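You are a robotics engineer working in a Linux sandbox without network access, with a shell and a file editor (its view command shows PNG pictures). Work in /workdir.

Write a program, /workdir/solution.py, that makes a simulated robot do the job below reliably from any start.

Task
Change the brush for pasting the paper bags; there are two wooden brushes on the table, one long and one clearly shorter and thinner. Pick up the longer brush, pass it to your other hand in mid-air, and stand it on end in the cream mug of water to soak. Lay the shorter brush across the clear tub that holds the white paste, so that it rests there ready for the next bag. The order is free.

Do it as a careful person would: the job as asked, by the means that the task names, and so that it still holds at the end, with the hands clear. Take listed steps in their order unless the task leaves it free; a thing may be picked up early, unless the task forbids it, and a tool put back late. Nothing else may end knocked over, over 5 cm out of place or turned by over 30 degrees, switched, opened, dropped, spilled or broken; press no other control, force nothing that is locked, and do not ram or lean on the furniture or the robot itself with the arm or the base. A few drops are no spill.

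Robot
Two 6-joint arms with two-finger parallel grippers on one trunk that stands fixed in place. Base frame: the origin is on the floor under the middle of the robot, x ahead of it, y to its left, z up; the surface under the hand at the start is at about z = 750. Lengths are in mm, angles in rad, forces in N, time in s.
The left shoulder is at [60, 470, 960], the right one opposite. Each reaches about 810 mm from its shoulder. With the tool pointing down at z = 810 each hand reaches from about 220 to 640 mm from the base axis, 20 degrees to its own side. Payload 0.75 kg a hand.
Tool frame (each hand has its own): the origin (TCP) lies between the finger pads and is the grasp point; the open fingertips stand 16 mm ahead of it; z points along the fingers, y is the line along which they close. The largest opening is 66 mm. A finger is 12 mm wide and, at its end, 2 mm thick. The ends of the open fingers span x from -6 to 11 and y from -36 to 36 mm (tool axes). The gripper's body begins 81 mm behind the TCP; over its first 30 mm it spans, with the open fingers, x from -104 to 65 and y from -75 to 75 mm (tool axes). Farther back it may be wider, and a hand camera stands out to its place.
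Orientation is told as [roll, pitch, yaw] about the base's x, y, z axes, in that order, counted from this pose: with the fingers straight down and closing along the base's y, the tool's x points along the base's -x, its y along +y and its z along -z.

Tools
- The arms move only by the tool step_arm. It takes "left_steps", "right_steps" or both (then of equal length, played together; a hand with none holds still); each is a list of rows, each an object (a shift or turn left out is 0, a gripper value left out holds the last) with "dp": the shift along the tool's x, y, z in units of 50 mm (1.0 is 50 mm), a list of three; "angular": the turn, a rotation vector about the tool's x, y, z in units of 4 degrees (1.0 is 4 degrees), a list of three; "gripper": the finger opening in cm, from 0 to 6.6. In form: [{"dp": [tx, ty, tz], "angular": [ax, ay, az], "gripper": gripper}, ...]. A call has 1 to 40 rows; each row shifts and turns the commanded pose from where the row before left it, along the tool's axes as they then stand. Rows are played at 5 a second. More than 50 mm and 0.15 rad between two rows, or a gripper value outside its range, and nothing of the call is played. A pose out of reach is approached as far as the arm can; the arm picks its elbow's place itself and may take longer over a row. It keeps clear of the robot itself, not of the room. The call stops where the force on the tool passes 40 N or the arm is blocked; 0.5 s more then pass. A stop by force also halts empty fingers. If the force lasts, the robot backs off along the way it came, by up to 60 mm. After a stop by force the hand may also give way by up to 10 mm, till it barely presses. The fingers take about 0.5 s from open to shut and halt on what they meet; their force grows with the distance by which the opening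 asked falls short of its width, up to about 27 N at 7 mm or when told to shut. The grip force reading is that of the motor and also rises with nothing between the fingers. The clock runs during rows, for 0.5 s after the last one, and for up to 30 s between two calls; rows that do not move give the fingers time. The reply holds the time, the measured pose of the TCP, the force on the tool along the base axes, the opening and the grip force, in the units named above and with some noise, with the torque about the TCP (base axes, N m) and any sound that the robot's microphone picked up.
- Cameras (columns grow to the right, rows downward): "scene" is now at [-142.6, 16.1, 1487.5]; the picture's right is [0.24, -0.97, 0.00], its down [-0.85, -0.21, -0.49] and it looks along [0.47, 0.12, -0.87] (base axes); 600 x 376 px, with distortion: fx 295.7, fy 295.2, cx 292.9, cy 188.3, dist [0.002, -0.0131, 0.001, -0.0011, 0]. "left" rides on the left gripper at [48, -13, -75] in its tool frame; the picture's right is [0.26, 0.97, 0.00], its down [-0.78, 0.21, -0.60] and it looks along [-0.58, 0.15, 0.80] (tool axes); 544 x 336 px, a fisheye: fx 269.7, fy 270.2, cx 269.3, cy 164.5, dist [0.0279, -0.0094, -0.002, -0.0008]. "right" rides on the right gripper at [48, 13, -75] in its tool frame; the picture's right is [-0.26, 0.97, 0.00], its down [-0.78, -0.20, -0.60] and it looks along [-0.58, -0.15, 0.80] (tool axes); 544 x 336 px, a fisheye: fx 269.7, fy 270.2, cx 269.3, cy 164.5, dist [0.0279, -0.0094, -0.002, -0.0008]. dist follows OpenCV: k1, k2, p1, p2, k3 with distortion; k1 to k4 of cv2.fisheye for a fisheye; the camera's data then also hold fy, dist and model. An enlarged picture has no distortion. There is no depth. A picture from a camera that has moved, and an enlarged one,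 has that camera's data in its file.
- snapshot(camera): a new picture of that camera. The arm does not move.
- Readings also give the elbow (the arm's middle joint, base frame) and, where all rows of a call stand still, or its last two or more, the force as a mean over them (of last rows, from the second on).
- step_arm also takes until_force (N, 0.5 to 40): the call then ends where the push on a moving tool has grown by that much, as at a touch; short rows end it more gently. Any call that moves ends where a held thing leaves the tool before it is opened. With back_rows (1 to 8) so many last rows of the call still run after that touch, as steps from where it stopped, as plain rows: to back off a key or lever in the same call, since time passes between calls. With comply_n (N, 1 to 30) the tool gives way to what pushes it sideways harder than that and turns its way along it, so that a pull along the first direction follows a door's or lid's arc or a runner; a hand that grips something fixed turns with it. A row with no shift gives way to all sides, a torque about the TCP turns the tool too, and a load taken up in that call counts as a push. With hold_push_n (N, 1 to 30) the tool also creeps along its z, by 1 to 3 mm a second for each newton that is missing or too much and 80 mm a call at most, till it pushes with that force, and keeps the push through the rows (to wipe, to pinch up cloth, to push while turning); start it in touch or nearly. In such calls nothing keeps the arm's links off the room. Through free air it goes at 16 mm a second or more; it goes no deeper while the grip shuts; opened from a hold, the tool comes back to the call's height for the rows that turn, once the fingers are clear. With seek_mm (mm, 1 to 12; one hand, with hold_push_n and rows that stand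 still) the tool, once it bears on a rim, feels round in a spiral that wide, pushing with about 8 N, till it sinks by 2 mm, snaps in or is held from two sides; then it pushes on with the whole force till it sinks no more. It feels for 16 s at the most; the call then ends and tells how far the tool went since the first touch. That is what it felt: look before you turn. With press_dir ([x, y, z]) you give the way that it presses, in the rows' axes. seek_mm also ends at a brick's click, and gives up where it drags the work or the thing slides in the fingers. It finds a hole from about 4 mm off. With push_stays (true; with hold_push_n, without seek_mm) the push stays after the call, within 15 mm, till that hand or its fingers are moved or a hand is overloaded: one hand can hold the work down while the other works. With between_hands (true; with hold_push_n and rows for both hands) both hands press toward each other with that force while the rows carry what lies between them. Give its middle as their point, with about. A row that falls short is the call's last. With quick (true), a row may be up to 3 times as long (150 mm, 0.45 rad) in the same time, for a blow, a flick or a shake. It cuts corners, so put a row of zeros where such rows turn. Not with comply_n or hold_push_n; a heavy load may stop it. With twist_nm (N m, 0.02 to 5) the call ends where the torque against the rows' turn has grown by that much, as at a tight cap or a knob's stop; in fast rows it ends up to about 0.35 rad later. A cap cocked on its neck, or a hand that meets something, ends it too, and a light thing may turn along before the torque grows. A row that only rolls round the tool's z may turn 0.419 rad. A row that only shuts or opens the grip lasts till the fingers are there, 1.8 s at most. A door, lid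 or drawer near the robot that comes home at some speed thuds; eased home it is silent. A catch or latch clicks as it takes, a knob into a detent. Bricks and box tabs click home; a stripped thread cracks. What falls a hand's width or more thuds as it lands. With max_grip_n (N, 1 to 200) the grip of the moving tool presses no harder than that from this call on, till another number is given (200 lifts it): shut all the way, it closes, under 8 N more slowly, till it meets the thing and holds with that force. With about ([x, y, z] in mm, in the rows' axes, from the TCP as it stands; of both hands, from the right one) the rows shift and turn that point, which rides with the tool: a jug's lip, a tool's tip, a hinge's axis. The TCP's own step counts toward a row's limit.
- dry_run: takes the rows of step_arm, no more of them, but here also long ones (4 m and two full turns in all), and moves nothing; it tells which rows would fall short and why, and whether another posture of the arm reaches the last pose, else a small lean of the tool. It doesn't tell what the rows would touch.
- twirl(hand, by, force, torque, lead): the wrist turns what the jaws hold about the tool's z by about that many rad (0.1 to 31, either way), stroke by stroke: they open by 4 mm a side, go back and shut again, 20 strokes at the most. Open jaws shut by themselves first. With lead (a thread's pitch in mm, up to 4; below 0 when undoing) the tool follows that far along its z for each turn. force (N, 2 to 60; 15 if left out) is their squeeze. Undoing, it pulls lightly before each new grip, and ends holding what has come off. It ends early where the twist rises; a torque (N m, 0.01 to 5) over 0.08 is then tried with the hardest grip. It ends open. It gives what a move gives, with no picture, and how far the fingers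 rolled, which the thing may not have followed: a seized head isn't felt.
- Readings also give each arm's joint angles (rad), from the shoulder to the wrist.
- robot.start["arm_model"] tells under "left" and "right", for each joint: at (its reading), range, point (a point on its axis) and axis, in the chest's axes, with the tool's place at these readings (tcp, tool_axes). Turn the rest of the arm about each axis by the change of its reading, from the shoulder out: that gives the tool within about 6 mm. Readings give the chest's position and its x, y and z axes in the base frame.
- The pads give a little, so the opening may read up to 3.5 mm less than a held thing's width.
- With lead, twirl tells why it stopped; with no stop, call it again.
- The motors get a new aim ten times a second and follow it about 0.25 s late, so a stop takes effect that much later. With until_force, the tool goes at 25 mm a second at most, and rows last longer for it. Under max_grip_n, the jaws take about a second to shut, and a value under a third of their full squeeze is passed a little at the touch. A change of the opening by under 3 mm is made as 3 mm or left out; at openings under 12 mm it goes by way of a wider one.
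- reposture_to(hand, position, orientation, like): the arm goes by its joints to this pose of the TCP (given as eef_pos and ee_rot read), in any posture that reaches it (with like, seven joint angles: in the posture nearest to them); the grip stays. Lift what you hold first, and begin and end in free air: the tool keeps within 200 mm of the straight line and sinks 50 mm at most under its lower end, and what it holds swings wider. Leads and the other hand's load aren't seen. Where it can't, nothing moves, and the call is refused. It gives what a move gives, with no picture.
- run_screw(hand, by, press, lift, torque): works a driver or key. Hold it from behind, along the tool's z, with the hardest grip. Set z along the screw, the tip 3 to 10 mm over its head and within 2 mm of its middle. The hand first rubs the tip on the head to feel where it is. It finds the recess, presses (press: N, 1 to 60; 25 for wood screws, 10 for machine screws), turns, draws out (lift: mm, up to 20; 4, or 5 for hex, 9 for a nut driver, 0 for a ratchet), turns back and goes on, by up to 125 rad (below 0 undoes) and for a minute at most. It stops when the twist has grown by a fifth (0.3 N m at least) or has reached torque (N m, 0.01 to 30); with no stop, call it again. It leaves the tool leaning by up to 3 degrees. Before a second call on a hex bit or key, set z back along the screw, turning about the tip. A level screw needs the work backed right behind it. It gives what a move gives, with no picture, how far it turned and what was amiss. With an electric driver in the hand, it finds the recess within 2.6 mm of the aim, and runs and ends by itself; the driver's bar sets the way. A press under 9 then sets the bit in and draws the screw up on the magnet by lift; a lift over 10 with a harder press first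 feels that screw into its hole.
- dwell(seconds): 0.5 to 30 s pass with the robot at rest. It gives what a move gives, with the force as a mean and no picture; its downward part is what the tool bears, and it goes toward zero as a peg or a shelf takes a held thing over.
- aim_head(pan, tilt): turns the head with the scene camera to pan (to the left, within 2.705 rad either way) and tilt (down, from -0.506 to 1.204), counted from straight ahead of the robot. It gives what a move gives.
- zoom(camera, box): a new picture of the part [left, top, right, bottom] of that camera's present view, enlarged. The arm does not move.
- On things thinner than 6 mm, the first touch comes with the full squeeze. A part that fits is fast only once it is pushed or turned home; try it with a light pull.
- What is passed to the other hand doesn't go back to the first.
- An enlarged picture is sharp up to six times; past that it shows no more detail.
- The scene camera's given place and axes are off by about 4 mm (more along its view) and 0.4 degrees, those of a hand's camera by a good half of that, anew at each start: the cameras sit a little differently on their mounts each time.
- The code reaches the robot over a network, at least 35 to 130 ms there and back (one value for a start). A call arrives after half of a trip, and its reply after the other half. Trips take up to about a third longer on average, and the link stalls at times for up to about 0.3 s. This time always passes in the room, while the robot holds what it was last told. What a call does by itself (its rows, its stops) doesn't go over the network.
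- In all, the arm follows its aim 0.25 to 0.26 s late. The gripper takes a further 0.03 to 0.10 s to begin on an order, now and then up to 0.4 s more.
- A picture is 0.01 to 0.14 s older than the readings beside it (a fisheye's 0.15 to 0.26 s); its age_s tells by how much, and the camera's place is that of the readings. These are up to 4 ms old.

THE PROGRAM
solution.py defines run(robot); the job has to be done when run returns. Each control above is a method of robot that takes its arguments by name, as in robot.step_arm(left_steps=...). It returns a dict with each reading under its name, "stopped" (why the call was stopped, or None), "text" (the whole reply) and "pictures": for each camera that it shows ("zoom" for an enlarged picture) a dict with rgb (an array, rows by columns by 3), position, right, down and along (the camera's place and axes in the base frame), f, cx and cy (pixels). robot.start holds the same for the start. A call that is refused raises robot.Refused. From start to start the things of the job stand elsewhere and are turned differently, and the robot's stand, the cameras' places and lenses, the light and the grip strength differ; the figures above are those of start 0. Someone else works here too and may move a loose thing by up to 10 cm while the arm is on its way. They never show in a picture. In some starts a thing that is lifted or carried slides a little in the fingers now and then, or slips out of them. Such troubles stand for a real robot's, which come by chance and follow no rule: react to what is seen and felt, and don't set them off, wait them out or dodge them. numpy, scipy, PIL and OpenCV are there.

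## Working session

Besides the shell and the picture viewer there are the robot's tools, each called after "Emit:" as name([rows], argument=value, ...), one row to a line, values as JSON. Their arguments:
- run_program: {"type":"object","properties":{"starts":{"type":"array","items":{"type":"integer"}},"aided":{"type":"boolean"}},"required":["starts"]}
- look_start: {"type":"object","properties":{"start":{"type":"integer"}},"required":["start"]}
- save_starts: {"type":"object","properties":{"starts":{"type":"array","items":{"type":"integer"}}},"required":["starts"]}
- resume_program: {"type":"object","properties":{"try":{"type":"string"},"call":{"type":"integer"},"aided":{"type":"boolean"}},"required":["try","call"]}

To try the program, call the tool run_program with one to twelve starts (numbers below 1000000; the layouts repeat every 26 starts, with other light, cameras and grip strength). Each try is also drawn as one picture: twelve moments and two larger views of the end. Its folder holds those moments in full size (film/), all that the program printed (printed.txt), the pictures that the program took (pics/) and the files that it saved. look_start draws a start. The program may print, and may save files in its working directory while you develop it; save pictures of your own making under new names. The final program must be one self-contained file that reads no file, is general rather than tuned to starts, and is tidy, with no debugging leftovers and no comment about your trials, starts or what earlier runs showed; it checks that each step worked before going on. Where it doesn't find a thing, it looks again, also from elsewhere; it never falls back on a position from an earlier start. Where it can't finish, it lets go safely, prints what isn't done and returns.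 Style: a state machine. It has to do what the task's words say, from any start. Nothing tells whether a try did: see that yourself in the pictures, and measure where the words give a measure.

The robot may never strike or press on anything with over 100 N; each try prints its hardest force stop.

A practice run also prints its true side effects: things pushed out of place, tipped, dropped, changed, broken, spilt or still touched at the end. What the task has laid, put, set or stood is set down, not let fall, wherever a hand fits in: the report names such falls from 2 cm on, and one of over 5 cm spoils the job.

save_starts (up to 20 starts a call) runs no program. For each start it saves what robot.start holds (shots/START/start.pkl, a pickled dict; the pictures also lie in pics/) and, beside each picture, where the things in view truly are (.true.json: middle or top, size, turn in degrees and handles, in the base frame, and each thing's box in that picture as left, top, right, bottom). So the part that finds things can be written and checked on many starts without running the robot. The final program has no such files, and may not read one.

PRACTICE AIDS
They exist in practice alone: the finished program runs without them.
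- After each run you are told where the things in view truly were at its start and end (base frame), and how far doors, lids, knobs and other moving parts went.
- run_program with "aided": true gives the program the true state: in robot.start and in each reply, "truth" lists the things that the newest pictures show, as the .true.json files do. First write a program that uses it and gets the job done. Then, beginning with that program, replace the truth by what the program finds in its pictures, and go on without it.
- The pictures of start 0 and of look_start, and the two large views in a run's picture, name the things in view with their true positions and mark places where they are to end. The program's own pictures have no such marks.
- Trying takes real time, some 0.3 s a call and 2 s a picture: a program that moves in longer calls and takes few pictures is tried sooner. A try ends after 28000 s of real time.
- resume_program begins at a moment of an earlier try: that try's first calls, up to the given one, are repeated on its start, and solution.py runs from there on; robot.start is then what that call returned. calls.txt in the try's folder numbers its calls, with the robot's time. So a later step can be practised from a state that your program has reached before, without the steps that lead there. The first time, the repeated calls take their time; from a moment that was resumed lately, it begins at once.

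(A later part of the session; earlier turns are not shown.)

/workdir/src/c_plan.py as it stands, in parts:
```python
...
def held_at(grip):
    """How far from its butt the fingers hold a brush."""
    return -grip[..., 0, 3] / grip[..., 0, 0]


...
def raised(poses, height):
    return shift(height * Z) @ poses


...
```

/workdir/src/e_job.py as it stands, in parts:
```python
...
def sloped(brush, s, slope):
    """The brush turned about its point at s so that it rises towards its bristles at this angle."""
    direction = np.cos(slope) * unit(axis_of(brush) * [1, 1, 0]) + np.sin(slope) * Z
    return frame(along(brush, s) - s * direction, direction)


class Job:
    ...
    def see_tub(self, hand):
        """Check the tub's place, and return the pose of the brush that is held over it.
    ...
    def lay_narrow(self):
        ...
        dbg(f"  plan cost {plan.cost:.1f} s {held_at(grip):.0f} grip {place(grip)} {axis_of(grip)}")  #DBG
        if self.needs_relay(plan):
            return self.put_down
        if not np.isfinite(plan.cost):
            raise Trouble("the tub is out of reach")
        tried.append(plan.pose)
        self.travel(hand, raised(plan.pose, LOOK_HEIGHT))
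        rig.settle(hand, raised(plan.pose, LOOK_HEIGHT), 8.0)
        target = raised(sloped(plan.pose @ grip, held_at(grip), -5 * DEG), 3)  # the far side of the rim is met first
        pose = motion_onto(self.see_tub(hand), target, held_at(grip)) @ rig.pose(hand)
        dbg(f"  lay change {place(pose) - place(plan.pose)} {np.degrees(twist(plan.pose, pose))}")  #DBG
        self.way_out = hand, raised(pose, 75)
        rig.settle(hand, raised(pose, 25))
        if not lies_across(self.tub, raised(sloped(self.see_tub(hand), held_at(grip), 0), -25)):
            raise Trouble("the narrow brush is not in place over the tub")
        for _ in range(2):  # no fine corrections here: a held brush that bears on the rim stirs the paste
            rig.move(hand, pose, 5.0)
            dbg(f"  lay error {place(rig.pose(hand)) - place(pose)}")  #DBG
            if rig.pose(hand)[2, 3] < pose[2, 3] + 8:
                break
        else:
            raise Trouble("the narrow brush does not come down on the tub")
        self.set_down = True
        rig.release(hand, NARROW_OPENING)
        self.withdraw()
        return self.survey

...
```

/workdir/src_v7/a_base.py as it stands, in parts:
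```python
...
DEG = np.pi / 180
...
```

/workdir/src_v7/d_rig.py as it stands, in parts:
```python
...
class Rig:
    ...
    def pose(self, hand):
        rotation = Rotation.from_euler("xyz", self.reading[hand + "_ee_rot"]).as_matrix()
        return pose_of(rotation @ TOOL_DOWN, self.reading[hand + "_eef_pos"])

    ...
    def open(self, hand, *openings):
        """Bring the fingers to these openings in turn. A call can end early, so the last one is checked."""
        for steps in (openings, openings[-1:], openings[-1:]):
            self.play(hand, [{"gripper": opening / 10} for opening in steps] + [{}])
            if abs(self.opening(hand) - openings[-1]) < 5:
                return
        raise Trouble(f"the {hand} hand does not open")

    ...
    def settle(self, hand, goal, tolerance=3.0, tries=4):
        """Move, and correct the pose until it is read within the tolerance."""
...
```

```bash
cd /workdir && cat src/x_dbg.py && cat dev/laystats2.py
```

```text
import pickle as _pk, builtins as _bi, time as _time
np.set_printoptions(precision=1, suppress=True, linewidth=200)
_LOG, DBG, _T, _N = [], {}, {}, {'state': '', 'job': None}
_OUT, _PK = open('dbg.txt', 'w'), open('log.pkl', 'wb')
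def dbg(*a):
    _bi.print(*a, file=_OUT, flush=True)
def dbg_move(rig, hand, rows):
    r = rig.reading
    dbg(f"      t{r['time']:.0f} {hand[0]} n{len(rows)} p{place(rig.pose(hand))} q{np.round(np.degrees(rig.joints(hand))).astype(int)} F{np.round(r[hand+'_ft_force']).astype(int)} w{r[hand+'_width']} g{r[hand+'_grasp_force']}", r['stopped'] or '', *[f'{k}: {v}' for k, v in r.items() if 'sound' in k or 'hear' in k])
    if _N['state'] in ('pick_long', 'lay_narrow') and _N['job'].tub is not None and gap(rig.pose(hand), _N['job'].tub) < 260:
        tr = r.get('truth', [])
        if not any(t['name'] == 'starch paste' for t in tr): tr = rig.robot.snapshot(camera='scene').get('truth', [])
        dbg('        NOW', *[f"{t['name'][-5:]} {np.array(t['centre']).astype(int)} {t.get('yaw', '')} {t.get('foot_top_z', t.get('top_z'))}" for t in tr if t['name'] in ('starch paste', 'paste tub', 'paste brush' if _N['state'] == 'pick_long' else 'narrow brush')])
    for line in r['text'].split('\n'):
        if 'out of reach' in line or 'heard' in line or 'sound' in line or 'thud' in line: dbg('   NOTE', line[:260])
    if r['stopped']: dbg('   TEXT', r['text'][:300].replace('\n', ' | '))
def dbg_pic(cam, reply):
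    truth = [t for t in reply.get('truth', []) if 'yaw' in t]
    for t in truth: _T[t['name']] = t
    paste = [(t['centre'], t['top_z']) for t in reply.get('truth', []) if t['name'] == 'starch paste']
    if paste and paste != _N.get('paste'): _N['paste'] = paste; dbg('  PASTE', *paste)
    j = _N['job']
    _LOG.append(dict(tag=_N['state'], cam=cam, truth=truth, held={h: (k.name, g) for h, (k, g) in j.rig.held.items()}, reading={k: v for k, v in j.rig.reading.items() if k not in ('pictures', 'truth', 'text', 'arm_model')}, **({} if cam == 'zoom' else {'hand': cam})))
    _pk.dump(_LOG[-1], _PK); _PK.flush()
    dbg(f"    pic#{len(_LOG)-1} {cam}")
def dbg_state(job, state):
    _N['state'], _N['job'] = state.__name__, job
    if state.__name__ != 'choose': dbg('STATE', state.__name__, f"t{job.rig.reading['time']:.0f} cpu{_time.process_time():.0f}")
def dbg_brush(b, kind):
    if b is None: return 'None'
    u = axis_of(b)
    return f"mid{along(b, kind.length/2)} yaw{np.degrees(np.arctan2(u[1],u[0])):.1f} el{np.degrees(np.arcsin(u[2])):.1f}"
def _true(name, kind=None):
    t = _T.get(name)
    if not t: return ''
    el = f" el{np.degrees(np.arcsin(np.clip((t['foot_top_z'][1]-t['foot_top_z'][0]-9)/kind.length,0,1))):.0f}" if kind else ''
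    return f"TRUE {t['centre']} yaw{t['yaw']}{el} foot{t['foot_top_z'][0]}"
def dbg_true(kind, b):
    dbg('  held', dbg_brush(b, kind), _true('paste brush' if kind is LONG else 'narrow brush', kind))
def dbg_world(j):
    dbg('  mug', j.mug, len(j.handle_ways), _true('mug')); dbg('  tub', place(j.tub), round(np.degrees(np.arctan2(j.tub[1,0], j.tub[0,0]))), _true('paste tub'))
    dbg('  long', dbg_brush(j.lying.get(LONG, j.standing), LONG), _true('paste brush', LONG)); dbg('  narrow', dbg_brush(j.lying.get(NARROW), NARROW), _true('narrow brush', NARROW))
def dbg_guess(*a):
    _pk.dump(('guess', len(_LOG) - 1, a), _PK); _PK.flush()

def dbg_tip(j, b):
    t, m = _T.get('paste brush'), _T.get('mug')
    if not t or not m: return
    ext = t['foot_top_z'][1] - t['foot_top_z'][0]; el = 1.0
    for _ in range(4): el = np.arcsin(np.clip((ext - 9 * np.cos(el)) / 341, 0, 1))
    tip = np.array(t['centre']) + 170.5 * (heading(t['yaw'] * DEG) * np.cos(el) - Z * np.sin(el))
    mug = np.array(m['centre']) - 19 * heading(m['yaw'] * DEG); mug[2] = MUG_RIM
    dbg('  TIPERR', along(b, 341) - j.mug - tip + mug, 'true', tip - mug)
import sys, glob, pickle, re, numpy as np
from scipy.spatial.transform import Rotation
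np.set_printoptions(precision=1, suppress=True, linewidth=200)
def tcp(r,h):
    T=np.eye(4); T[:3,:3]=Rotation.from_euler('xyz',r[h+'_ee_rot']).as_matrix()@np.diag([-1,1,-1]); T[:3,3]=r[h+'_eef_pos']; return T
first=int(sys.argv[1]); rows=[]
for f in sorted(glob.glob('/workdir/runs/*/log.pkl')):
    run=f.split('/')[-2]
    if int(run[:3])<first: continue
    L=[]
    with open(f,'rb') as h:
        while True:
            try: e=pickle.load(h)
            except EOFError: break
            if isinstance(e,dict): L.append(e)
    P=[e for e in L if e['tag']=='lay_narrow' and e['held']][-2:]
    K=[e for e in L if e['tag']=='pick_narrow'][-1:]
    if len(P)<2: continue
    out=[]
    for e in P:
        (h,(k,g)),=e['held'].items(); T=tcp(e['reading'],h)
        B=T@g; t=[t for t in e['truth'] if t['name']=='narrow brush']
        if not t: break
        t=t[0]; ext=t['foot_top_z'][1]-t['foot_top_z'][0]
        out.append((np.degrees(np.arcsin(B[2,0])), np.degrees(np.arcsin(max(ext-8,0)/248)), t['centre'][2]-(B[2,3]+124*B[2,0])))
    if len(out)<2: continue
    tk=[t for t in K[0]['truth'] if t['name']=='narrow brush']
    if not tk or tk[0]['centre'][2]>760: continue
    (m1,u1,dz1),(m2,u2,dz2)=out
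    err=min(((abs((b*u2-m2)-(a*u1-m1)),b*u2-m2) for a in(-1,1) for b in(-1,1)))[1]
    T0=tcp(K[0]['reading'],h); B0=T0@g; s=-g[0,3]/g[0,0]
    le=re.findall(r'lay error \[(.*?)\]',open(f.replace('log.pkl','dbg.txt')).read())
    dzs=dz2+(135-124)*np.tan(np.radians(err))
    rows.append((err,dzs,np.degrees(np.arcsin(B0[2,0])),B0[2,3]+135*B0[2,0]-754.8,float(le[-1].split()[-1]),s,T0[2,3],np.sign(g[0,0])))
r=np.array(rows); print(len(r))
err,dz,sl0,z0,le,s,tz,side=r.T
st=lambda n,v: print(f'{n:26s} mean {v.mean():5.1f} sd {v.std():4.1f}',np.percentile(v,[0,5,50,95,100]))
st('slope err',err); st('slope at pick',sl0); st('err if level at pick',err+sl0); st('half',err+sl0/2)
st('dz',dz); st('z at pick',z0); st('dz if on table at pick',dz+z0); st('half',dz+z0/2); st('lay error',le)
for a,b,c,d,e in sorted(zip(err,sl0,err+sl0,s,side),key=lambda x:-abs(x[2]))[:12]: print('  err %.0f pick %.0f alt %.0f s %.0f side %.0f'%(a,b,c,d,e))
for name,E,D in (('now',err,dz),('alt',err+sl0,dz+z0)):
    for h in (3,5,7,9,11):
        mid=h+le+D-D.mean(); low=mid-1.05*np.abs(E)
        print(name,'true mean gap',round(mid.mean(),1),'touch',(low<0).mean().round(2),'press>2',(low<-2).mean().round(2),'max drop',mid.max().round())
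```

```bash
cd /workdir && sed -n 1,411p src/e_job.py
```

```text
# ---------------------------------------------------------------- the job

HEAD_AIMS = ((0.0, 0.95), (0.5, 0.95), (-0.5, 0.95), (0.0, 0.7))
PARK = {hand: pose_of(TOOL_DOWN, SHOULDER[hand] + [280, 0, 120]) for hand in HANDS}
STEREO_PAN = 0.7
MOST_TRIES, MOST_SEARCHES, MOST_FAILURES = 8, 2, 6


def around(spot, reach, heights):
    return np.array([[*(spot[:2] + reach * way[:2]), z] for way in ROUND[::3] for z in heights])


def brush_ends(kind, brush):
    return along(brush, np.array([-15, kind.length + 15]))


def motion_onto(brush, target, s):
    """The least motion that lays a brush along the target, with their points at s together."""
    return shift(along(target, s)) @ swivel(axis_of(brush), axis_of(target)) @ shift(-along(brush, s))


def slope_of(brush):
    return np.arcsin(axis_of(brush)[2])


def sloped(brush, s, slope):
    """The brush turned about its point at s so that it rises towards its bristles at this angle."""
    direction = np.cos(slope) * unit(axis_of(brush) * [1, 1, 0]) + np.sin(slope) * Z
    return frame(along(brush, s) - s * direction, direction)


class Job:
    """The state machine. A state is a method that returns the next state, or raises Trouble."""

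    def __init__(self, robot):
        self.robot, self.rig, self.eyes = robot, Rig(robot), Eyes(robot)
        self.mug = self.tub = self.standing = None
        self.handle_ways = ROUND
        self.lying = {}  # by kind: the pose of a brush as last seen lying
        self.taker = None  # the hand that the long brush has been passed to
        self.set_down = False  # the narrow brush was last let go on the tub; it did not fall there
        self.tried = defaultdict(list)  # by state: the poses that it has aimed for
        self.way_out = None  # a hand that is close to things, and a pose in free air for it
        self.wanted = None  # the kind of brush to search for
        self.tries, self.failures, self.searches = Counter(), Counter(), Counter()

    def run(self):
        state = self.survey
        while state:
            self.tries[state] += 1
            dbg_state(self, state)  #DBG
            try:
                state = state()
            except Trouble as trouble:
                print(f"{state.__name__}: {trouble}")
                dbg("  TROUBLE", trouble)  #DBG
                self.failures[state] += 1
                if state == self.give_up:
                    break
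                state = self.recover if self.failures[state] < MOST_FAILURES else self.give_up
        self.report()

    def report(self):
        undone = [text for text, done in (
            ("the long brush has not been passed to the other hand", self.taker is not None),
            ("the long brush is not seen standing in the mug", self.standing is not None),
            ("the narrow brush is not seen lying across the tub", self.narrow_is_laid())) if not done]
        print("Not done: " + "; ".join(undone) if undone else "Done.")

    # ------------------------------------------------------------ what is known

    def narrow_is_laid(self):
        return self.set_down and NARROW in self.lying and lies_across(self.tub, self.lying[NARROW])

    def work_spot(self):
        return (place(self.tub) + self.mug) / 2

    def obstacles(self, but=None):
        if self.mug is None or self.tub is None:
            return FIXTURES + [lambda points: points[..., 2] - MUG_RIM]
        brushes = list(self.lying.items()) + [(LONG, self.standing)] * (self.standing is not None)
        return (FIXTURES + [mug_body(self.mug, self.handle_ways), tub_body(self.tub)]
                + [rod(kind, brush) for kind, brush in brushes if kind is not but])

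    def pick_plans(self, kind, hands, best_at, sequel):
        """The best pick of a lying brush, and the plan that sequel(pick, obstacles) gives for it."""
        obstacles, tried = self.obstacles(but=kind), self.tried[self.pick_long if kind is LONG else self.pick_narrow]
        return min([best_pair(hand, pick_options(hand, kind, self.lying[kind], self.tub, obstacles, best_at, tried),
                              lambda pick: sequel(pick, obstacles)) for hand in hands], key=total_cost)

    def plan_long(self):
        """The pick of the long brush, and how it gets into the mug. Once passed, it stays with its taker."""
        def stand(pick, obstacles):
            return plan_stand(pick.hand, pick.grip, self.mug, obstacles)

        def pass_and_stand(pick, obstacles):
            return plan_stand(OTHER[pick.hand], receiving_grip(pick.grip), self.mug, obstacles)

        plans = self.pick_plans(LONG, [self.taker], STANDING_GRIP + 25, stand) if self.taker else None
        if np.isfinite(total_cost(plans)):
            return plans
        on_table = along(self.lying[LONG], BUTT_GRIP)[2] < TABLE + 15  # only the fingertips get round it there
        return self.pick_plans(LONG, HANDS, LONG.balance if on_table else BUTT_GRIP, pass_and_stand)

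    def plan_narrow(self):
        """The pick of the narrow brush, and how it gets on the tub."""
        def lay(pick, obstacles):
            plan = plan_lay(pick.hand, pick.pose, pick.grip, self.tub, obstacles, self.tried[self.lay_narrow])
            return replace(pick, cost=RELAY_COST) if self.needs_relay(plan) else plan

        return self.pick_plans(NARROW, HANDS, NARROW.balance, lay)

    def needs_relay(self, lay):
        """Whether the other arm had better lay the narrow brush on the tub."""
        return lay.cost > RELAY_COST and lay.hand != ("left" if place(self.tub)[1] > 0 else "right")

    def room_for_narrow(self):
        """Balls that fill the way of the arms that are to move the narrow brush."""
        plans = self.plan_narrow() if NARROW in self.lying else None
        if not np.isfinite(total_cost(plans)):
            return np.array([[*place(self.tub) + 100 * Z, 100]])
        return np.concatenate([arm_balls(plan.hand, solve_joints(plan.hand, raised(plan.pose, height)),
                                         tool_balls(WIDE_OPEN)) for plan in plans for height in (0, 90)])

    def hides_vessels(self, hand):
        targets = np.vstack([around(self.mug, MUG_RADIUS, (MUG_RIM,)), around(place(self.tub), 75, (TUB_RIM,))])
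        return hidden_share(hand, self.rig.pose(hand), self.rig.tool(hand), targets) > 0.1

    def see_held(self, hand, views, slack):
        """The pose of the brush in a hand as pictures from the head show it, or None."""
        rig, (kind, grip) = self.rig, self.rig.held[hand]
        arm = arm_balls(hand, rig.joints(hand), tool_balls(rig.opening(hand)))
        return measure_brush(views, kind, rig.pose(hand) @ grip, held_at(grip), np.array([25, slack, slack]),
                             slack * DEG, arm)

    def held_ends(self, hand):
        kind, grip = self.rig.held[hand]
        return brush_ends(kind, self.rig.pose(hand) @ grip)

    # ------------------------------------------------------------ shared moves

    def travel(self, hand, goal):
        rig, other = self.rig, OTHER[hand]
        obstacles = self.obstacles() + [heap(arm_balls(other, rig.joints(other), rig.tool(other)))]
        route = plan_route(hand, rig.pose(hand), goal, rig.tool(hand), obstacles)
        if route is None:
            raise Trouble(f"the {hand} arm finds no free way")
        rig.follow(hand, route, 28.0 if hand in rig.held else 38.0)

    def park(self, hand):
        if gap(self.rig.pose(hand), PARK[hand]) > 60:
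            self.travel(hand, PARK[hand])

    def withdraw(self):
        if self.way_out:
            (hand, pose), self.way_out = self.way_out, None
            self.rig.move(hand, pose, 12.0)

    def line_up(self, hand, kind, pose, grip):
        """Steer the open fingers round a brush by the hand's own camera.

        Returns the pose of the brush as that camera saw it, and whether the fingers are ready to shut on it.
        """
        rig, s, brush, first = self.rig, held_at(grip), pose @ grip, pose
        on_table = along(brush, s)[2] < TABLE + 15
        play = 16 if on_table else np.clip(FINGERTIP - along(grip, s)[2] - 8, 4, 10)  # the table sets the depth
        in_the_way = [base_plate, mug_body(self.mug, self.handle_ways)]
        for standoff, tolerance in ((HOVER, (15, 8, 15)), (NEAR, (10, 4, 10)), (0, (14, 7, play))):
            for _ in range(3 if standoff else 2):
                if standoff == 0 and on_table:
                    rig.open(hand, NARROW_OPENING)
                    rig.touch_down(hand, pose)
                else:
                    rig.settle(hand, backed_off(pose, standoff), min(tolerance) * 0.7)
                self.way_out = hand, backed_off(pose, HOVER + 15)
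                brush = measure_brush([self.eyes.from_hand(hand)], kind, brush, s, 15.0, 6 * DEG)
                if brush is None:
                    raise Trouble(f"the {hand} hand's camera does not find the {kind.name}")
                seen = inverse(pose) @ brush
                offset = along(seen, s) - along(grip, s)
                if standoff < HOVER and abs(offset[0]) < 20:
                    offset -= dot(offset, axis_of(seen)) * axis_of(seen)
                pose = pose @ shift(offset) @ turn(Z, np.arctan(axis_of(seen)[1] / axis_of(seen)[0]))
                if gap(pose, first) > 45:
                    raise Trouble(f"the {kind.name} is no longer where it was")
                error = place(inverse(rig.pose(hand)) @ backed_off(pose, standoff))
                dbg(f"  standoff {standoff} error {error} moved {place(pose) - place(first)}")  #DBG
                if np.all(np.abs(error) < tolerance) and not standoff:
                    return brush, True
                if not np.isfinite(awkwardness(hand, pose[None], tool_balls(NARROW_OPENING), in_the_way)[0]):
                    return brush, False
                if np.all(np.abs(error) < tolerance):
                    break
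            if abs(error[1]) > 11:
                return brush, False
        return brush, abs(error[2]) < 14

    def pick(self, kind, plans, tried):
        """Lift a lying brush. If the hand cannot get at it as planned, back off and keep the closer look."""
        if not np.isfinite(total_cost(plans)):
            raise Trouble(f"no hand can take the {kind.name} as it lies")
        rig, hand, brush = self.rig, plans[0].hand, self.lying[kind]
        dbg(f"  plan {hand} cost {plans[0].cost:.1f}+{plans[1].cost:.1f} s {held_at(plans[0].grip):.0f} z {axis_of(plans[0].pose, 2)}")  #DBG
        tried.append(plans[0].pose)
        self.park(OTHER[hand])
        rig.open(hand, PICK_OPENING)
        self.travel(hand, backed_off(plans[0].pose, HOVER + 20))
        seen, ready = self.line_up(hand, kind, plans[0].pose, plans[0].grip)
        if not ready:
            dbg("  TROUBLE replan", dbg_brush(seen, kind))  #DBG
            s = held_at(plans[0].grip)
            self.lying[kind] = raised(sloped(seen, s, slope_of(brush)), along(brush, s)[2] - along(seen, s)[2])
            return self.withdraw()
        rig.grasp(hand, kind, seen)
        del self.lying[kind]
        if kind is LONG and hand != self.taker:
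            self.taker = None
        lifted = raised(rig.pose(hand), 22)
        if brush_ends(kind, brush)[:, 0].min() < PLATE_FRONT + 25:
            rig.settle(hand, lifted, 8.0)
            dbg("  before pull out", place(lifted), axis_of(lifted))  #DBG
            lifted = plan_pull_out(hand, lifted, kind, raised(brush, 22), self.obstacles())
            dbg("  after pull out", place(lifted), axis_of(lifted))  #DBG
        rig.follow(hand, [rig.pose(hand), lifted, backed_off(raised(lifted, 35), 40)], 12.0)
        self.way_out = None

    # ------------------------------------------------------------ states

    def survey(self):
        """With the hands out of the way, find the things."""
        rig = self.rig
        for hand in sorted(HANDS, key=lambda hand: (hand in rig.held, -rig.pose(hand)[2, 3])):
            if hand not in rig.held or self.hides_vessels(hand):
                self.park(hand)
        for pan, tilt in HEAD_AIMS:
            view = self.eyes.overview(pan, tilt)
            middle, reach = view.at_height(view.axes[2], TABLE) + 90 * heading(pan), (320, 520)
            mug, tub = find_mug(view, middle, reach), find_tub(view, middle, reach)
            if mug is not None and tub is not None:
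                break
            for hand in list(rig.held):
                self.park(hand)
        else:
            raise Trouble("the mug and the tub are not both to be seen")
        self.mug, self.tub, self.handle_ways = mug, tub, handle_ways(view, mug)
        if not rig.held:
            self.standing = find_standing(view, mug)
            self.lying = find_lying(view, middle, reach, tub, self.standing)
        dbg_world(self)  #DBG
        return self.choose

    def choose(self):
        for hand, (kind, _) in self.rig.held.items():
            if kind is NARROW:
                return self.lay_narrow
            return self.stand_long if hand == self.taker else self.pass_on
        for kind, done, state in ((LONG, self.standing is not None, self.pick_long),
                                  (NARROW, self.narrow_is_laid(), self.pick_narrow)):
            if done or self.tries[state] >= MOST_TRIES:
                continue
            if kind in self.lying:
                return state
            if self.searches[kind] < MOST_SEARCHES:
                self.wanted = kind
                return self.search
        return None

    def search(self):
        """Look for a brush with the hands' cameras, first where the robot's plate hides the table."""
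        rig, centre = self.rig, self.work_spot()
        for x, aside in ((225, 0), (225, -220), (225, 220), (430, -170), (430, 170), (600, 0)):
            spot = np.array([x, centre[1] + aside, TABLE])
            plan = min([plan_look(hand, spot, self.obstacles()) for hand in HANDS], key=lambda plan: plan.cost)
            if not np.isfinite(plan.cost):
                continue
            self.park(OTHER[plan.hand])
            rig.open(plan.hand, WIDE_OPEN)
            self.travel(plan.hand, plan.pose)
            found = find_lying(self.eyes.from_hand(plan.hand), spot, (200, 260), self.tub, self.standing)
            if self.wanted in found:
                self.lying[self.wanted] = found[self.wanted]
                dbg_world(self)  #DBG
                return self.choose
        self.searches[self.wanted] += 1
        raise Trouble(f"the {self.wanted.name} is not found")

    def pick_long(self):
        self.pick(LONG, self.plan_long(), self.tried[self.pick_long])
        return self.choose

    def pass_on(self):
        """Pass the long brush to the other hand in mid-air."""
        rig, (giver,) = self.rig, self.rig.held
        taker, grip = OTHER[giver], rig.held[giver][1]
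        self.park(taker)
        for _ in range(3):
            offer, take = plan_meeting(giver, grip, rig.joints(giver), self.work_spot(), self.obstacles(),
                                       self.tried[self.pass_on])
            dbg(f"  plan cost {offer.cost:.1f} s {held_at(grip):.0f}")  #DBG
            if not np.isfinite(offer.cost):
                raise Trouble("the hands find no place to meet")
            self.travel(giver, offer.pose)
            brush = self.see_held(giver, [self.eyes.close_up(self.held_ends(giver))], 7.0)
            if brush is None:
                brush = rig.pose(giver) @ grip
                break
            grip = grip_of(rig.pose(giver), brush)
            rig.held[giver] = LONG, grip
            if dot(axis_of(brush), axis_of(offer.pose @ offer.grip)) > np.cos(12 * DEG):
                break
        self.tried[self.pass_on].append(offer.pose)
        taken = receiving_grip(grip)
        pose = motion_onto(offer.pose @ offer.grip, brush, 0) @ take.pose @ take.grip @ inverse(taken)
        rig.open(taker, WIDE_OPEN)
        self.travel(taker, backed_off(pose, HOVER + 30))
        seen, ready = self.line_up(taker, LONG, pose, taken)
        if not ready:
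            raise Trouble(f"the {taker} hand cannot be lined up with the long brush")
        rig.grasp(taker, LONG, seen)
        self.taker, self.way_out = taker, (giver, backed_off(rig.pose(giver), 90))
        rig.release(giver, 48)
        self.withdraw()
        self.park(giver)
        return self.choose

    def see_mug(self, hand):
        """Find the mug anew, and return the pose of the brush that is held over it.

        One picture does not tell how far away the brush is, so two are taken and lined up on the mug's rim.
        """
        points = np.vstack([self.held_ends(hand), around(self.mug, 90, (TABLE, MUG_RIM))])
        views = [self.eyes.close_up(points, aside) for aside in (-STEREO_PAN, STEREO_PAN)]
        mugs = [find_mug(view, self.mug, 110) for view in views]
        if any(mug is None for mug in mugs):
            raise Trouble("the mug is not to be seen under the brush")
        dbg("    mugs", *mugs)  #DBG
        middle = np.mean(mugs, axis=0)  # a camera that sits askew on its mount errs in opposite ways in the two
        if np.linalg.norm(middle - self.mug) > 25 or np.linalg.norm(mugs[0] - mugs[1]) > 55:
            raise Trouble("the mug is no longer where it was")
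        self.mug = middle
        for view, mug in zip(views, mugs):
            view.align(mug, self.mug)
        brush = self.see_held(hand, views, 15.0)
        if brush is None:
            raise Trouble("the brush is not to be seen over the mug")
        self.rig.held[hand] = LONG, grip_of(self.rig.pose(hand), brush)
        dbg_tip(self, brush)  #DBG
        return brush

    def stand_long(self):
        rig, (hand,) = self.rig, self.rig.held
        grip, tried = rig.held[hand][1], self.tried[self.stand_long]
        plan = plan_stand(hand, grip, self.mug, self.obstacles(), tried, rig.joints(hand), self.room_for_narrow())
        dbg(f"  plan cost {plan.cost:.1f} s {held_at(grip):.0f}")  #DBG
        if not np.isfinite(plan.cost):
            raise Trouble("the mug is out of reach")
        tried.append(plan.pose)
        self.travel(hand, over_mug(plan.pose @ grip, self.mug, 85) @ inverse(grip))
        for _ in range(6):
            brush = self.see_mug(hand)
            lean = np.clip(np.arccos(-axis_of(brush)[2]), LEAN - 3 * DEG, LEAN + 2 * DEG)
            leaning = in_mug(self.mug, -unit(axis_of(brush) * [1, 1, 0]), lean)
            error = along(brush, LONG.length) - self.mug
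            dbg(f"  tip over mug {error} lean {np.degrees(np.arccos(-axis_of(brush)[2])):.0f}")  #DBG
            if np.linalg.norm(error[:2]) < 8 and error[2] < 40:
                break
            height = 25 if np.linalg.norm(error[:2]) < 45 else 45
            rig.settle(hand, motion_onto(brush, over_mug(leaning, self.mug, height), LONG.length) @ rig.pose(hand))
        else:
            raise Trouble("the bristles cannot be brought over the mug")
        start = rig.pose(hand)
        self.way_out = hand, raised(start, 40)
        entry, end = [motion_onto(brush, target, LONG.length) @ start
                      for target in (over_mug(leaning, self.mug, -8), leaning)]
        rig.follow(hand, [start, entry, end], 10.0)
        rig.settle(hand, end, 4.0, tries=1)
        tip = along(self.see_mug(hand), LONG.length)
        dbg(f"  tip in mug {tip - self.mug}")  #DBG
        if np.linalg.norm((tip - self.mug)[:2]) > MUG_RADIUS + 8 or tip[2] > MUG_FLOOR + 35:
            raise Trouble("the bristles have not gone into the mug")
        if tip[2] > MUG_FLOOR + 8:
            rig.move(hand, raised(rig.pose(hand), MUG_FLOOR - tip[2]), 8.0)
        pose, towards = rig.pose(hand), -unit(axis_of(leaning) * [1, 1, 0])
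        self.way_out = hand, drawn_back(pose, towards)
        self.standing = in_mug(self.mug, towards, RESTING_LEAN)
        rig.release(hand, WIDE_OPEN)
        rig.move(hand, drawn_back(pose, towards, 0.0), 10.0)
        self.withdraw()
        return self.survey

    def pick_narrow(self):
        self.pick(NARROW, self.plan_narrow(), self.tried[self.pick_narrow])
        self.set_down = False
        return self.choose

    def see_tub(self, hand):
        """Check the tub's place, and return the pose of the brush that is held over it.

        One picture does not tell how the brush slopes, so that is taken from the readings.
        """
        view = self.eyes.close_up(np.vstack([self.held_ends(hand), around(place(self.tub), 150, (TUB_RIM,))]))
        tub, brush = find_tub(view, place(self.tub), 100, trust=0.18), self.see_held(hand, [view], 5.0)
        if tub is None:
            raise Trouble("the tub is not to be seen")
        if gap(tub, self.tub) > 25:
            raise Trouble("the tub is no longer where it was")
        grip = self.rig.held[hand][1]
        expected = self.rig.pose(hand) @ grip
        return expected if brush is None else sloped(brush, held_at(grip), slope_of(expected))
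```

```bash
cd /workdir && cat src/d_rig.py
```

```text
# ---------------------------------------------------------------- motion

TOUCH = 9.5  # N, more than the joints' friction shows on the way down


class Rig:
    """Moves the arms. The joints are soft, so every move starts from the measured pose."""

    def __init__(self, robot):
        self.robot, self.reading = robot, robot.start
        self.held = {}  # by hand: the kind of brush and the grip on it

    def pose(self, hand):
        rotation = Rotation.from_euler("xyz", self.reading[hand + "_ee_rot"]).as_matrix()
        return pose_of(rotation @ TOOL_DOWN, self.reading[hand + "_eef_pos"])

    def joints(self, hand):
        return solve_joints(hand, self.pose(hand))

    def opening(self, hand):
        return self.reading[hand + "_width"]

    def grips_something(self, hand):
        return 0.8 < self.opening(hand) < 15.0

    def tool(self, hand):
        """Balls that fill the gripper and what it holds."""
        balls = tool_balls(self.opening(hand))
        return np.concatenate([balls, brush_balls(*self.held[hand])]) if hand in self.held else balls

    def play(self, hand, rows, may_touch=False):
        try:
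            self.reading = self.robot.step_arm(**{hand + "_steps": rows})
        except self.robot.Refused as refusal:
            raise Trouble(f"a move of the {hand} arm was refused: {refusal}") from None
        dbg_move(self, hand, rows)  #DBG
        for holder in list(self.held):
            if not self.grips_something(holder):
                raise Trouble(f"the {self.held.pop(holder)[0].name} slipped out of the {holder} hand")
        if self.reading["stopped"] and not may_touch:
            raise Trouble(f"the {hand} arm stopped: {self.reading['stopped']}")

    def open(self, hand, *openings):
        """Bring the fingers to these openings in turn. A call can end early, so the last one is checked."""
        for steps in (openings, openings[-1:], openings[-1:]):
            self.play(hand, [{"gripper": opening / 10} for opening in steps] + [{}])
            if abs(self.opening(hand) - openings[-1]) < 5:
                return
        raise Trouble(f"the {hand} hand does not open")

    def grasp(self, hand, kind, brush):
        grip = centred(inverse(self.pose(hand)) @ brush)
        self.play(hand, [{"gripper": 0}, {}])
        if not self.grips_something(hand):
            raise Trouble(f"the {hand} hand missed the {kind.name}")
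        self.held[hand] = kind, grip

    def release(self, hand, opening):
        """Open the fingers step by step."""
        del self.held[hand]
        self.open(hand, 16, *np.arange(16, opening, 8), opening, opening)

    def follow(self, hand, poses, pace, may_touch=False):
        """Go through the poses, gently at both ends, by at most pace mm a row."""
        sizes = [max(gap(a, b), 280 * np.linalg.norm(twist(a, b))) for a, b in zip(poses, poses[1:])]
        marks = np.r_[0, np.cumsum(sizes)]
        count = int(marks[-1] / pace) + 3
        if count > 39 and len(poses) > 2:
            self.follow(hand, poses[:len(poses) // 2 + 1], pace)
            return self.follow(hand, poses[len(poses) // 2:], pace)
        count = min(count, 39)
        speeds = np.minimum(np.minimum(np.arange(count), np.arange(count)[::-1]) + 1, 3)
        indices = np.interp(np.r_[0, np.cumsum(speeds)] / speeds.sum() * marks[-1], marks, np.arange(len(poses)))
        stops = [between(poses[i], poses[i + 1], np.array([index - i]))[0]
                 for index, i in zip(indices, np.minimum(indices.astype(int), len(poses) - 2))]
        self.play(hand, [{"dp": list(place(inverse(a) @ b) / 50), "angular": list(twist(a, b) / (4 * DEG))}
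                         for a, b in zip(stops, stops[1:])] + [{}], may_touch)
        if gap(self.pose(hand), poses[-1]) > 60:
            raise Trouble(f"the {hand} arm did not get where it was sent")

    def move(self, hand, goal, pace, may_touch=False):
        self.follow(hand, [self.pose(hand), goal], pace, may_touch)

    def touch_down(self, hand, goal):
        """Move along the fingers of a pose down to the table, and on until their tips bear on it."""
        tips = np.stack(combinations((-4, 8), np.array([-0.5, 0.5]) * self.opening(hand), FINGERTIP), axis=-1)
        goal = backed_off(goal, (carry(goal, tips)[:, 2].min() - TABLE + 2) / axis_of(goal, 2)[2])
        if carry(self.pose(hand), tips)[:, 2].min() < TABLE + 8:
            self.settle(hand, backed_off(goal, NEAR), 7.0)
        self.move(hand, goal, 10.0, may_touch=True)
        for _ in range(4):
            if self.reading[hand + "_ft_force"][2] > TOUCH or self.reading["stopped"]:
                return
            self.move(hand, raised(self.pose(hand), -3), 10.0, may_touch=True)

    def settle(self, hand, goal, tolerance=3.0, tries=4):
        """Move, and correct the pose until it is read within the tolerance."""
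        for _ in range(tries):
            pose = self.pose(hand)
            if gap(pose, goal) < tolerance and np.linalg.norm(twist(pose, goal)) < 0.6 * DEG * tolerance:
                return
            self.move(hand, goal, 15.0)
```

```bash
cd /workdir && grep -n "def plan_lay" -A 40 src/c_plan.py && grep -n "def lies_across" -A 22 src/*.py && grep -n "def centred" -A 12 src/*.py && python3 dev/laystats2.py 30 2>/dev/null
```

```text
178:def plan_lay(hand, picked, grip, tub, obstacles, tried):
179-    """The pose that holds the narrow brush level across the tub, with the side up that it had when picked."""
180-    picked_roll = -np.arcsin((picked @ grip)[2, 1])
181-    yaw, flip, roll, aside, slide = combinations(np.arange(-30, 31, 10) * DEG, (-90 * DEG, 90 * DEG),
182-                                                 np.arange(-45, 46, 7.5) * DEG, (-20.0, 0.0, 20.0), (0.0, 10.0))
183-    direction = axis_of(tub @ turn(Z, yaw + flip))
184-    middle = along(tub, aside) + NARROW.radius(NARROW.balance) * Z
185-    brush = frame(middle - scaled(NARROW.balance + slide, direction), direction)
186-    poses = brush @ turn(X, roll) @ inverse(grip)
187-    tool = tool_balls(NARROW_OPENING)
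188-    costs = (awkwardness(hand, poses, tool, obstacles) + awkwardness(hand, raised(poses, LOOK_HEIGHT), tool, obstacles)
189-             + 2 * hidden_share(hand, poses, tool, carry(brush, scaled(np.linspace(0, NARROW.wood, 8), X)))
190-             + (yaw / (30 * DEG)) ** 2 + (aside / 25) ** 2 + (slide / 15) ** 2 + repetition(poses, tried)
191-             + (roll / (30 * DEG)) ** 2 + ((roll - picked_roll) / (22 * DEG)) ** 4)
192-    return cheapest(hand, poses, grip, costs)
193-
194-
195-def best_pair(hand, options, sequel):
196-    """The pick that goes best with what follows it, and that sequel; each way round is weighed."""
197-    poses, grips, costs = options
198-    picks = [cheapest(hand, poses, grips, np.where(grips[:, 0, 0] * side > 0, costs, np.inf)) for side in (-1, 1)]
199-    return min([(pick, sequel(pick)) for pick in picks if np.isfinite(pick.cost)], key=total_cost, default=None)
200-
201-
202-def total_cost(plans):
203-    return np.inf if plans is None else sum(plan.cost for plan in plans)
204-
205-
206-def plan_look(hand, spot, obstacles):
207-    """A pose from which the hand's camera sees the table round a spot, between the open fingers."""
208-    yaw, roll, pitch = combinations(np.arange(-180, 180, 15) * DEG, np.arange(-20, 21, 10) * DEG,
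209-                                    np.arange(-30, 11, 10) * DEG)
210-    rotation = turn(Z, yaw) @ pose_of(TOOL_DOWN, np.zeros(3)) @ turn(X, roll) @ turn(Y, -pitch)
211-    poses = shift(spot) @ rotation @ shift([70, 0, -200])
212-    sight = unit(carry(poses, HAND_CAMERA[None])[:, 0] - spot)
213-    costs = (awkwardness(hand, poses, tool_balls(WIDE_OPEN), obstacles, 40.0) + 3 * np.cos(yaw) ** 2
214-             + dot(*[sight - unit(Z + 0.15 * X)] * 2) / 0.2 ** 2)
215-    return cheapest(hand, poses, np.eye(4), costs)
216-
217-
218-def plan_put_down(hand, kind, grip, view, spot, obstacles):
src/b_find.py:320:def lies_across(tub, brush):
src/b_find.py-321-    """Whether the narrow brush rests level on the rim, balanced over the tub, with both ends beyond it."""
src/b_find.py-322-    points = along(brush, np.array([0, NARROW.balance, NARROW.length]))
src/b_find.py-323-    butt, balance, tip = beyond_rim(tub, points)
src/b_find.py-324-    return np.all(np.abs(points[:, 2] - TUB_RIM - 5) < 14) and min(butt, tip) > 5 and balance < -12
src/b_find.py-325-
src/b_find.py-326-
src/b_find.py-327-class Eyes:
src/b_find.py-328-    """Takes the pictures."""
src/b_find.py-329-
src/b_find.py-330-    def __init__(self, robot):
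src/b_find.py-331-        self.robot, pictures = robot, robot.start["pictures"]
src/b_find.py-332-        self.casts = {camera: colour_cast(picture["rgb"]) for camera, picture in pictures.items()}
src/b_find.py-333-        self.size = np.array(pictures["scene"]["rgb"].shape[1::-1])
src/b_find.py-334-        self.scene = View(pictures["scene"], 1.0)
src/b_find.py-335-
src/b_find.py-336-    def aim(self, pan, tilt):
src/b_find.py-337-        self.robot.aim_head(pan=float(pan), tilt=float(tilt))
src/b_find.py-338-        ahead, left, up = (turn(Z, pan) @ turn(Y, tilt))[:3, :3].T
src/b_find.py-339-        self.scene.eye, self.scene.axes = NECK + NECK_TO_EYE * heading(pan), np.array([-left, -up, ahead])
src/b_find.py-340-
src/b_find.py-341-    def enlarged(self, middle, width):
src/b_find.py-342-        half = self.size / 2 * min(width / self.size[0], 1)
src/c_plan.py:31:def centred(grip):
src/c_plan.py-32-    """The grip once the closing fingers have brought the brush into their middle."""
src/c_plan.py-33-    return frame(place(grip) * [1, 0, 1], axis_of(grip) * [1, 0, 1], Z)
src/c_plan.py-34-
src/c_plan.py-35-
src/c_plan.py-36-def held_at(grip):
src/c_plan.py-37-    """How far from its butt the fingers hold a brush."""
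src/c_plan.py-38-    return -grip[..., 0, 3] / grip[..., 0, 0]
src/c_plan.py-39-
src/c_plan.py-40-
src/c_plan.py-41-def backed_off(poses, distance=HOVER):
src/c_plan.py-42-    return poses @ shift(-distance * Z)
src/c_plan.py-43-
67
slope err                  mean  -0.4 sd  5.4 [-11.1  -9.4  -0.7   8.7  16.8]
slope at pick              mean   2.0 sd  3.4 [-7.9 -1.9  1.2  9.3 11.5]
err if level at pick       mean   1.6 sd  5.7 [-10.8  -4.3   1.    9.3  23.6]
half                       mean   0.6 sd  5.2 [-10.8  -6.6   0.2  10.1  17.9]
dz                         mean  -2.4 sd  3.1 [-8.2 -7.  -2.7  3.   5.5]
z at pick                  mean   1.5 sd  3.8 [-9.3 -5.9  2.   7.   9.7]
dz if on table at pick     mean  -0.9 sd  2.2 [-6.5 -4.5 -0.8  2.8  3.3]
half                       mean  -1.7 sd  1.9 [-5.9 -4.3 -1.8  2.   3.5]
lay error                  mean   1.7 sd  1.4 [-1.4 -0.4  1.6  3.9  6.1]
  err 12 pick 11 alt 24 s 144 side -1
  err 10 pick 10 alt 20 s 141 side -1
  err 9 pick 4 alt 13 s 126 side 1
  err -11 pick 0 alt -11 s 116 side 1
  err -10 pick -0 alt -10 s 118 side 1
  err 2 pick 8 alt 9 s 141 side -1
  err 5 pick 4 alt 9 s 126 side 1
  err 17 pick -8 alt 9 s 135 side 1
  err -7 pick -2 alt -8 s 132 side 1
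  err 7 pick 1 alt 8 s 129 side 1
  err 4 pick 3 alt 7 s 138 side -1
  err 6 pick -0 alt 6 s 123 side 1
now true mean gap 4.7 touch 0.48 press>2 0.3 max drop 13.0
now true mean gap 6.7 touch 0.3 press>2 0.1 max drop 15.0
now true mean gap 8.7 touch 0.1 press>2 0.07 max drop 17.0
now true mean gap 10.7 touch 0.07 press>2 0.03 max drop 19.0
now true mean gap 12.7 touch 0.03 press>2 0.0 max drop 21.0
alt true mean gap 4.7 touch 0.37 press>2 0.22 max drop 11.0
alt true mean gap 6.7 touch 0.22 press>2 0.15 max drop 13.0
alt true mean gap 8.7 touch 0.15 press>2 0.1 max drop 15.0
alt true mean gap 10.7 touch 0.1 press>2 0.04 max drop 17.0
alt true mean gap 12.7 touch 0.04 press>2 0.03 max drop 19.0
```

```bash
cd /workdir && cp -r src src_v8 && python3 - <<'E'
p='src/e_job.py'; s=open(p).read()
s=s.replace("""        target = raised(sloped(plan.pose @ grip, held_at(grip), -5 * DEG), 3)  # the far side of the rim is met first
""","""        target = raised(plan.pose @ grip, RIM_PLAY)
""")
s=s.replace("""raised(sloped(self.see_tub(hand), held_at(grip), 0), -25)):""","""raised(sloped(self.see_tub(hand), held_at(grip), 0), -20 - RIM_PLAY)):""")
s=s.replace("""        rig.settle(hand, raised(pose, 25))
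""","""        rig.settle(hand, raised(pose, 20))
""")
s=s.replace("""        for _ in range(2):  # no fine corrections here: a held brush that bears on the rim stirs the paste
""","""        for _ in range(2):
""")
s=s.replace("""< pose[2, 3] + 8:""","""< pose[2, 3] + 5:""")
s=s.replace("""STEREO_PAN = 0.7
""","""STEREO_PAN = 0.7
RIM_PLAY = 9.0  # the narrow brush is let go just clear of the rim, so that the arm does not bear on the light tub
""")
open(p,'w').write(s)
E
diff src_v8/e_job.py src/e_job.py; ./build.sh; ls runs | tail -3
```

```text
6a7
> RIM_PLAY = 9.0  # the narrow brush is let go just clear of the rim, so that the arm does not bear on the light tub
424c425
<         target = raised(sloped(plan.pose @ grip, held_at(grip), -5 * DEG), 3)  # the far side of the rim is met first
---
>         target = raised(plan.pose @ grip, RIM_PLAY)
428,429c429,430
<         rig.settle(hand, raised(pose, 25))
<         if not lies_across(self.tub, raised(sloped(self.see_tub(hand), held_at(grip), 0), -25)):
---
>         rig.settle(hand, raised(pose, 20))
>         if not lies_across(self.tub, raised(sloped(self.see_tub(hand), held_at(grip), 0), -20 - RIM_PLAY)):
431c432
<         for _ in range(2):  # no fine corrections here: a held brush that bears on the rim stirs the paste
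---
>         for _ in range(2):
434c435
<             if rig.pose(hand)[2, 3] < pose[2, 3] + 8:
---
>             if rig.pose(hand)[2, 3] < pose[2, 3] + 5:
1681 ../solution.py
055_start177
055_start217
055_start3023
```

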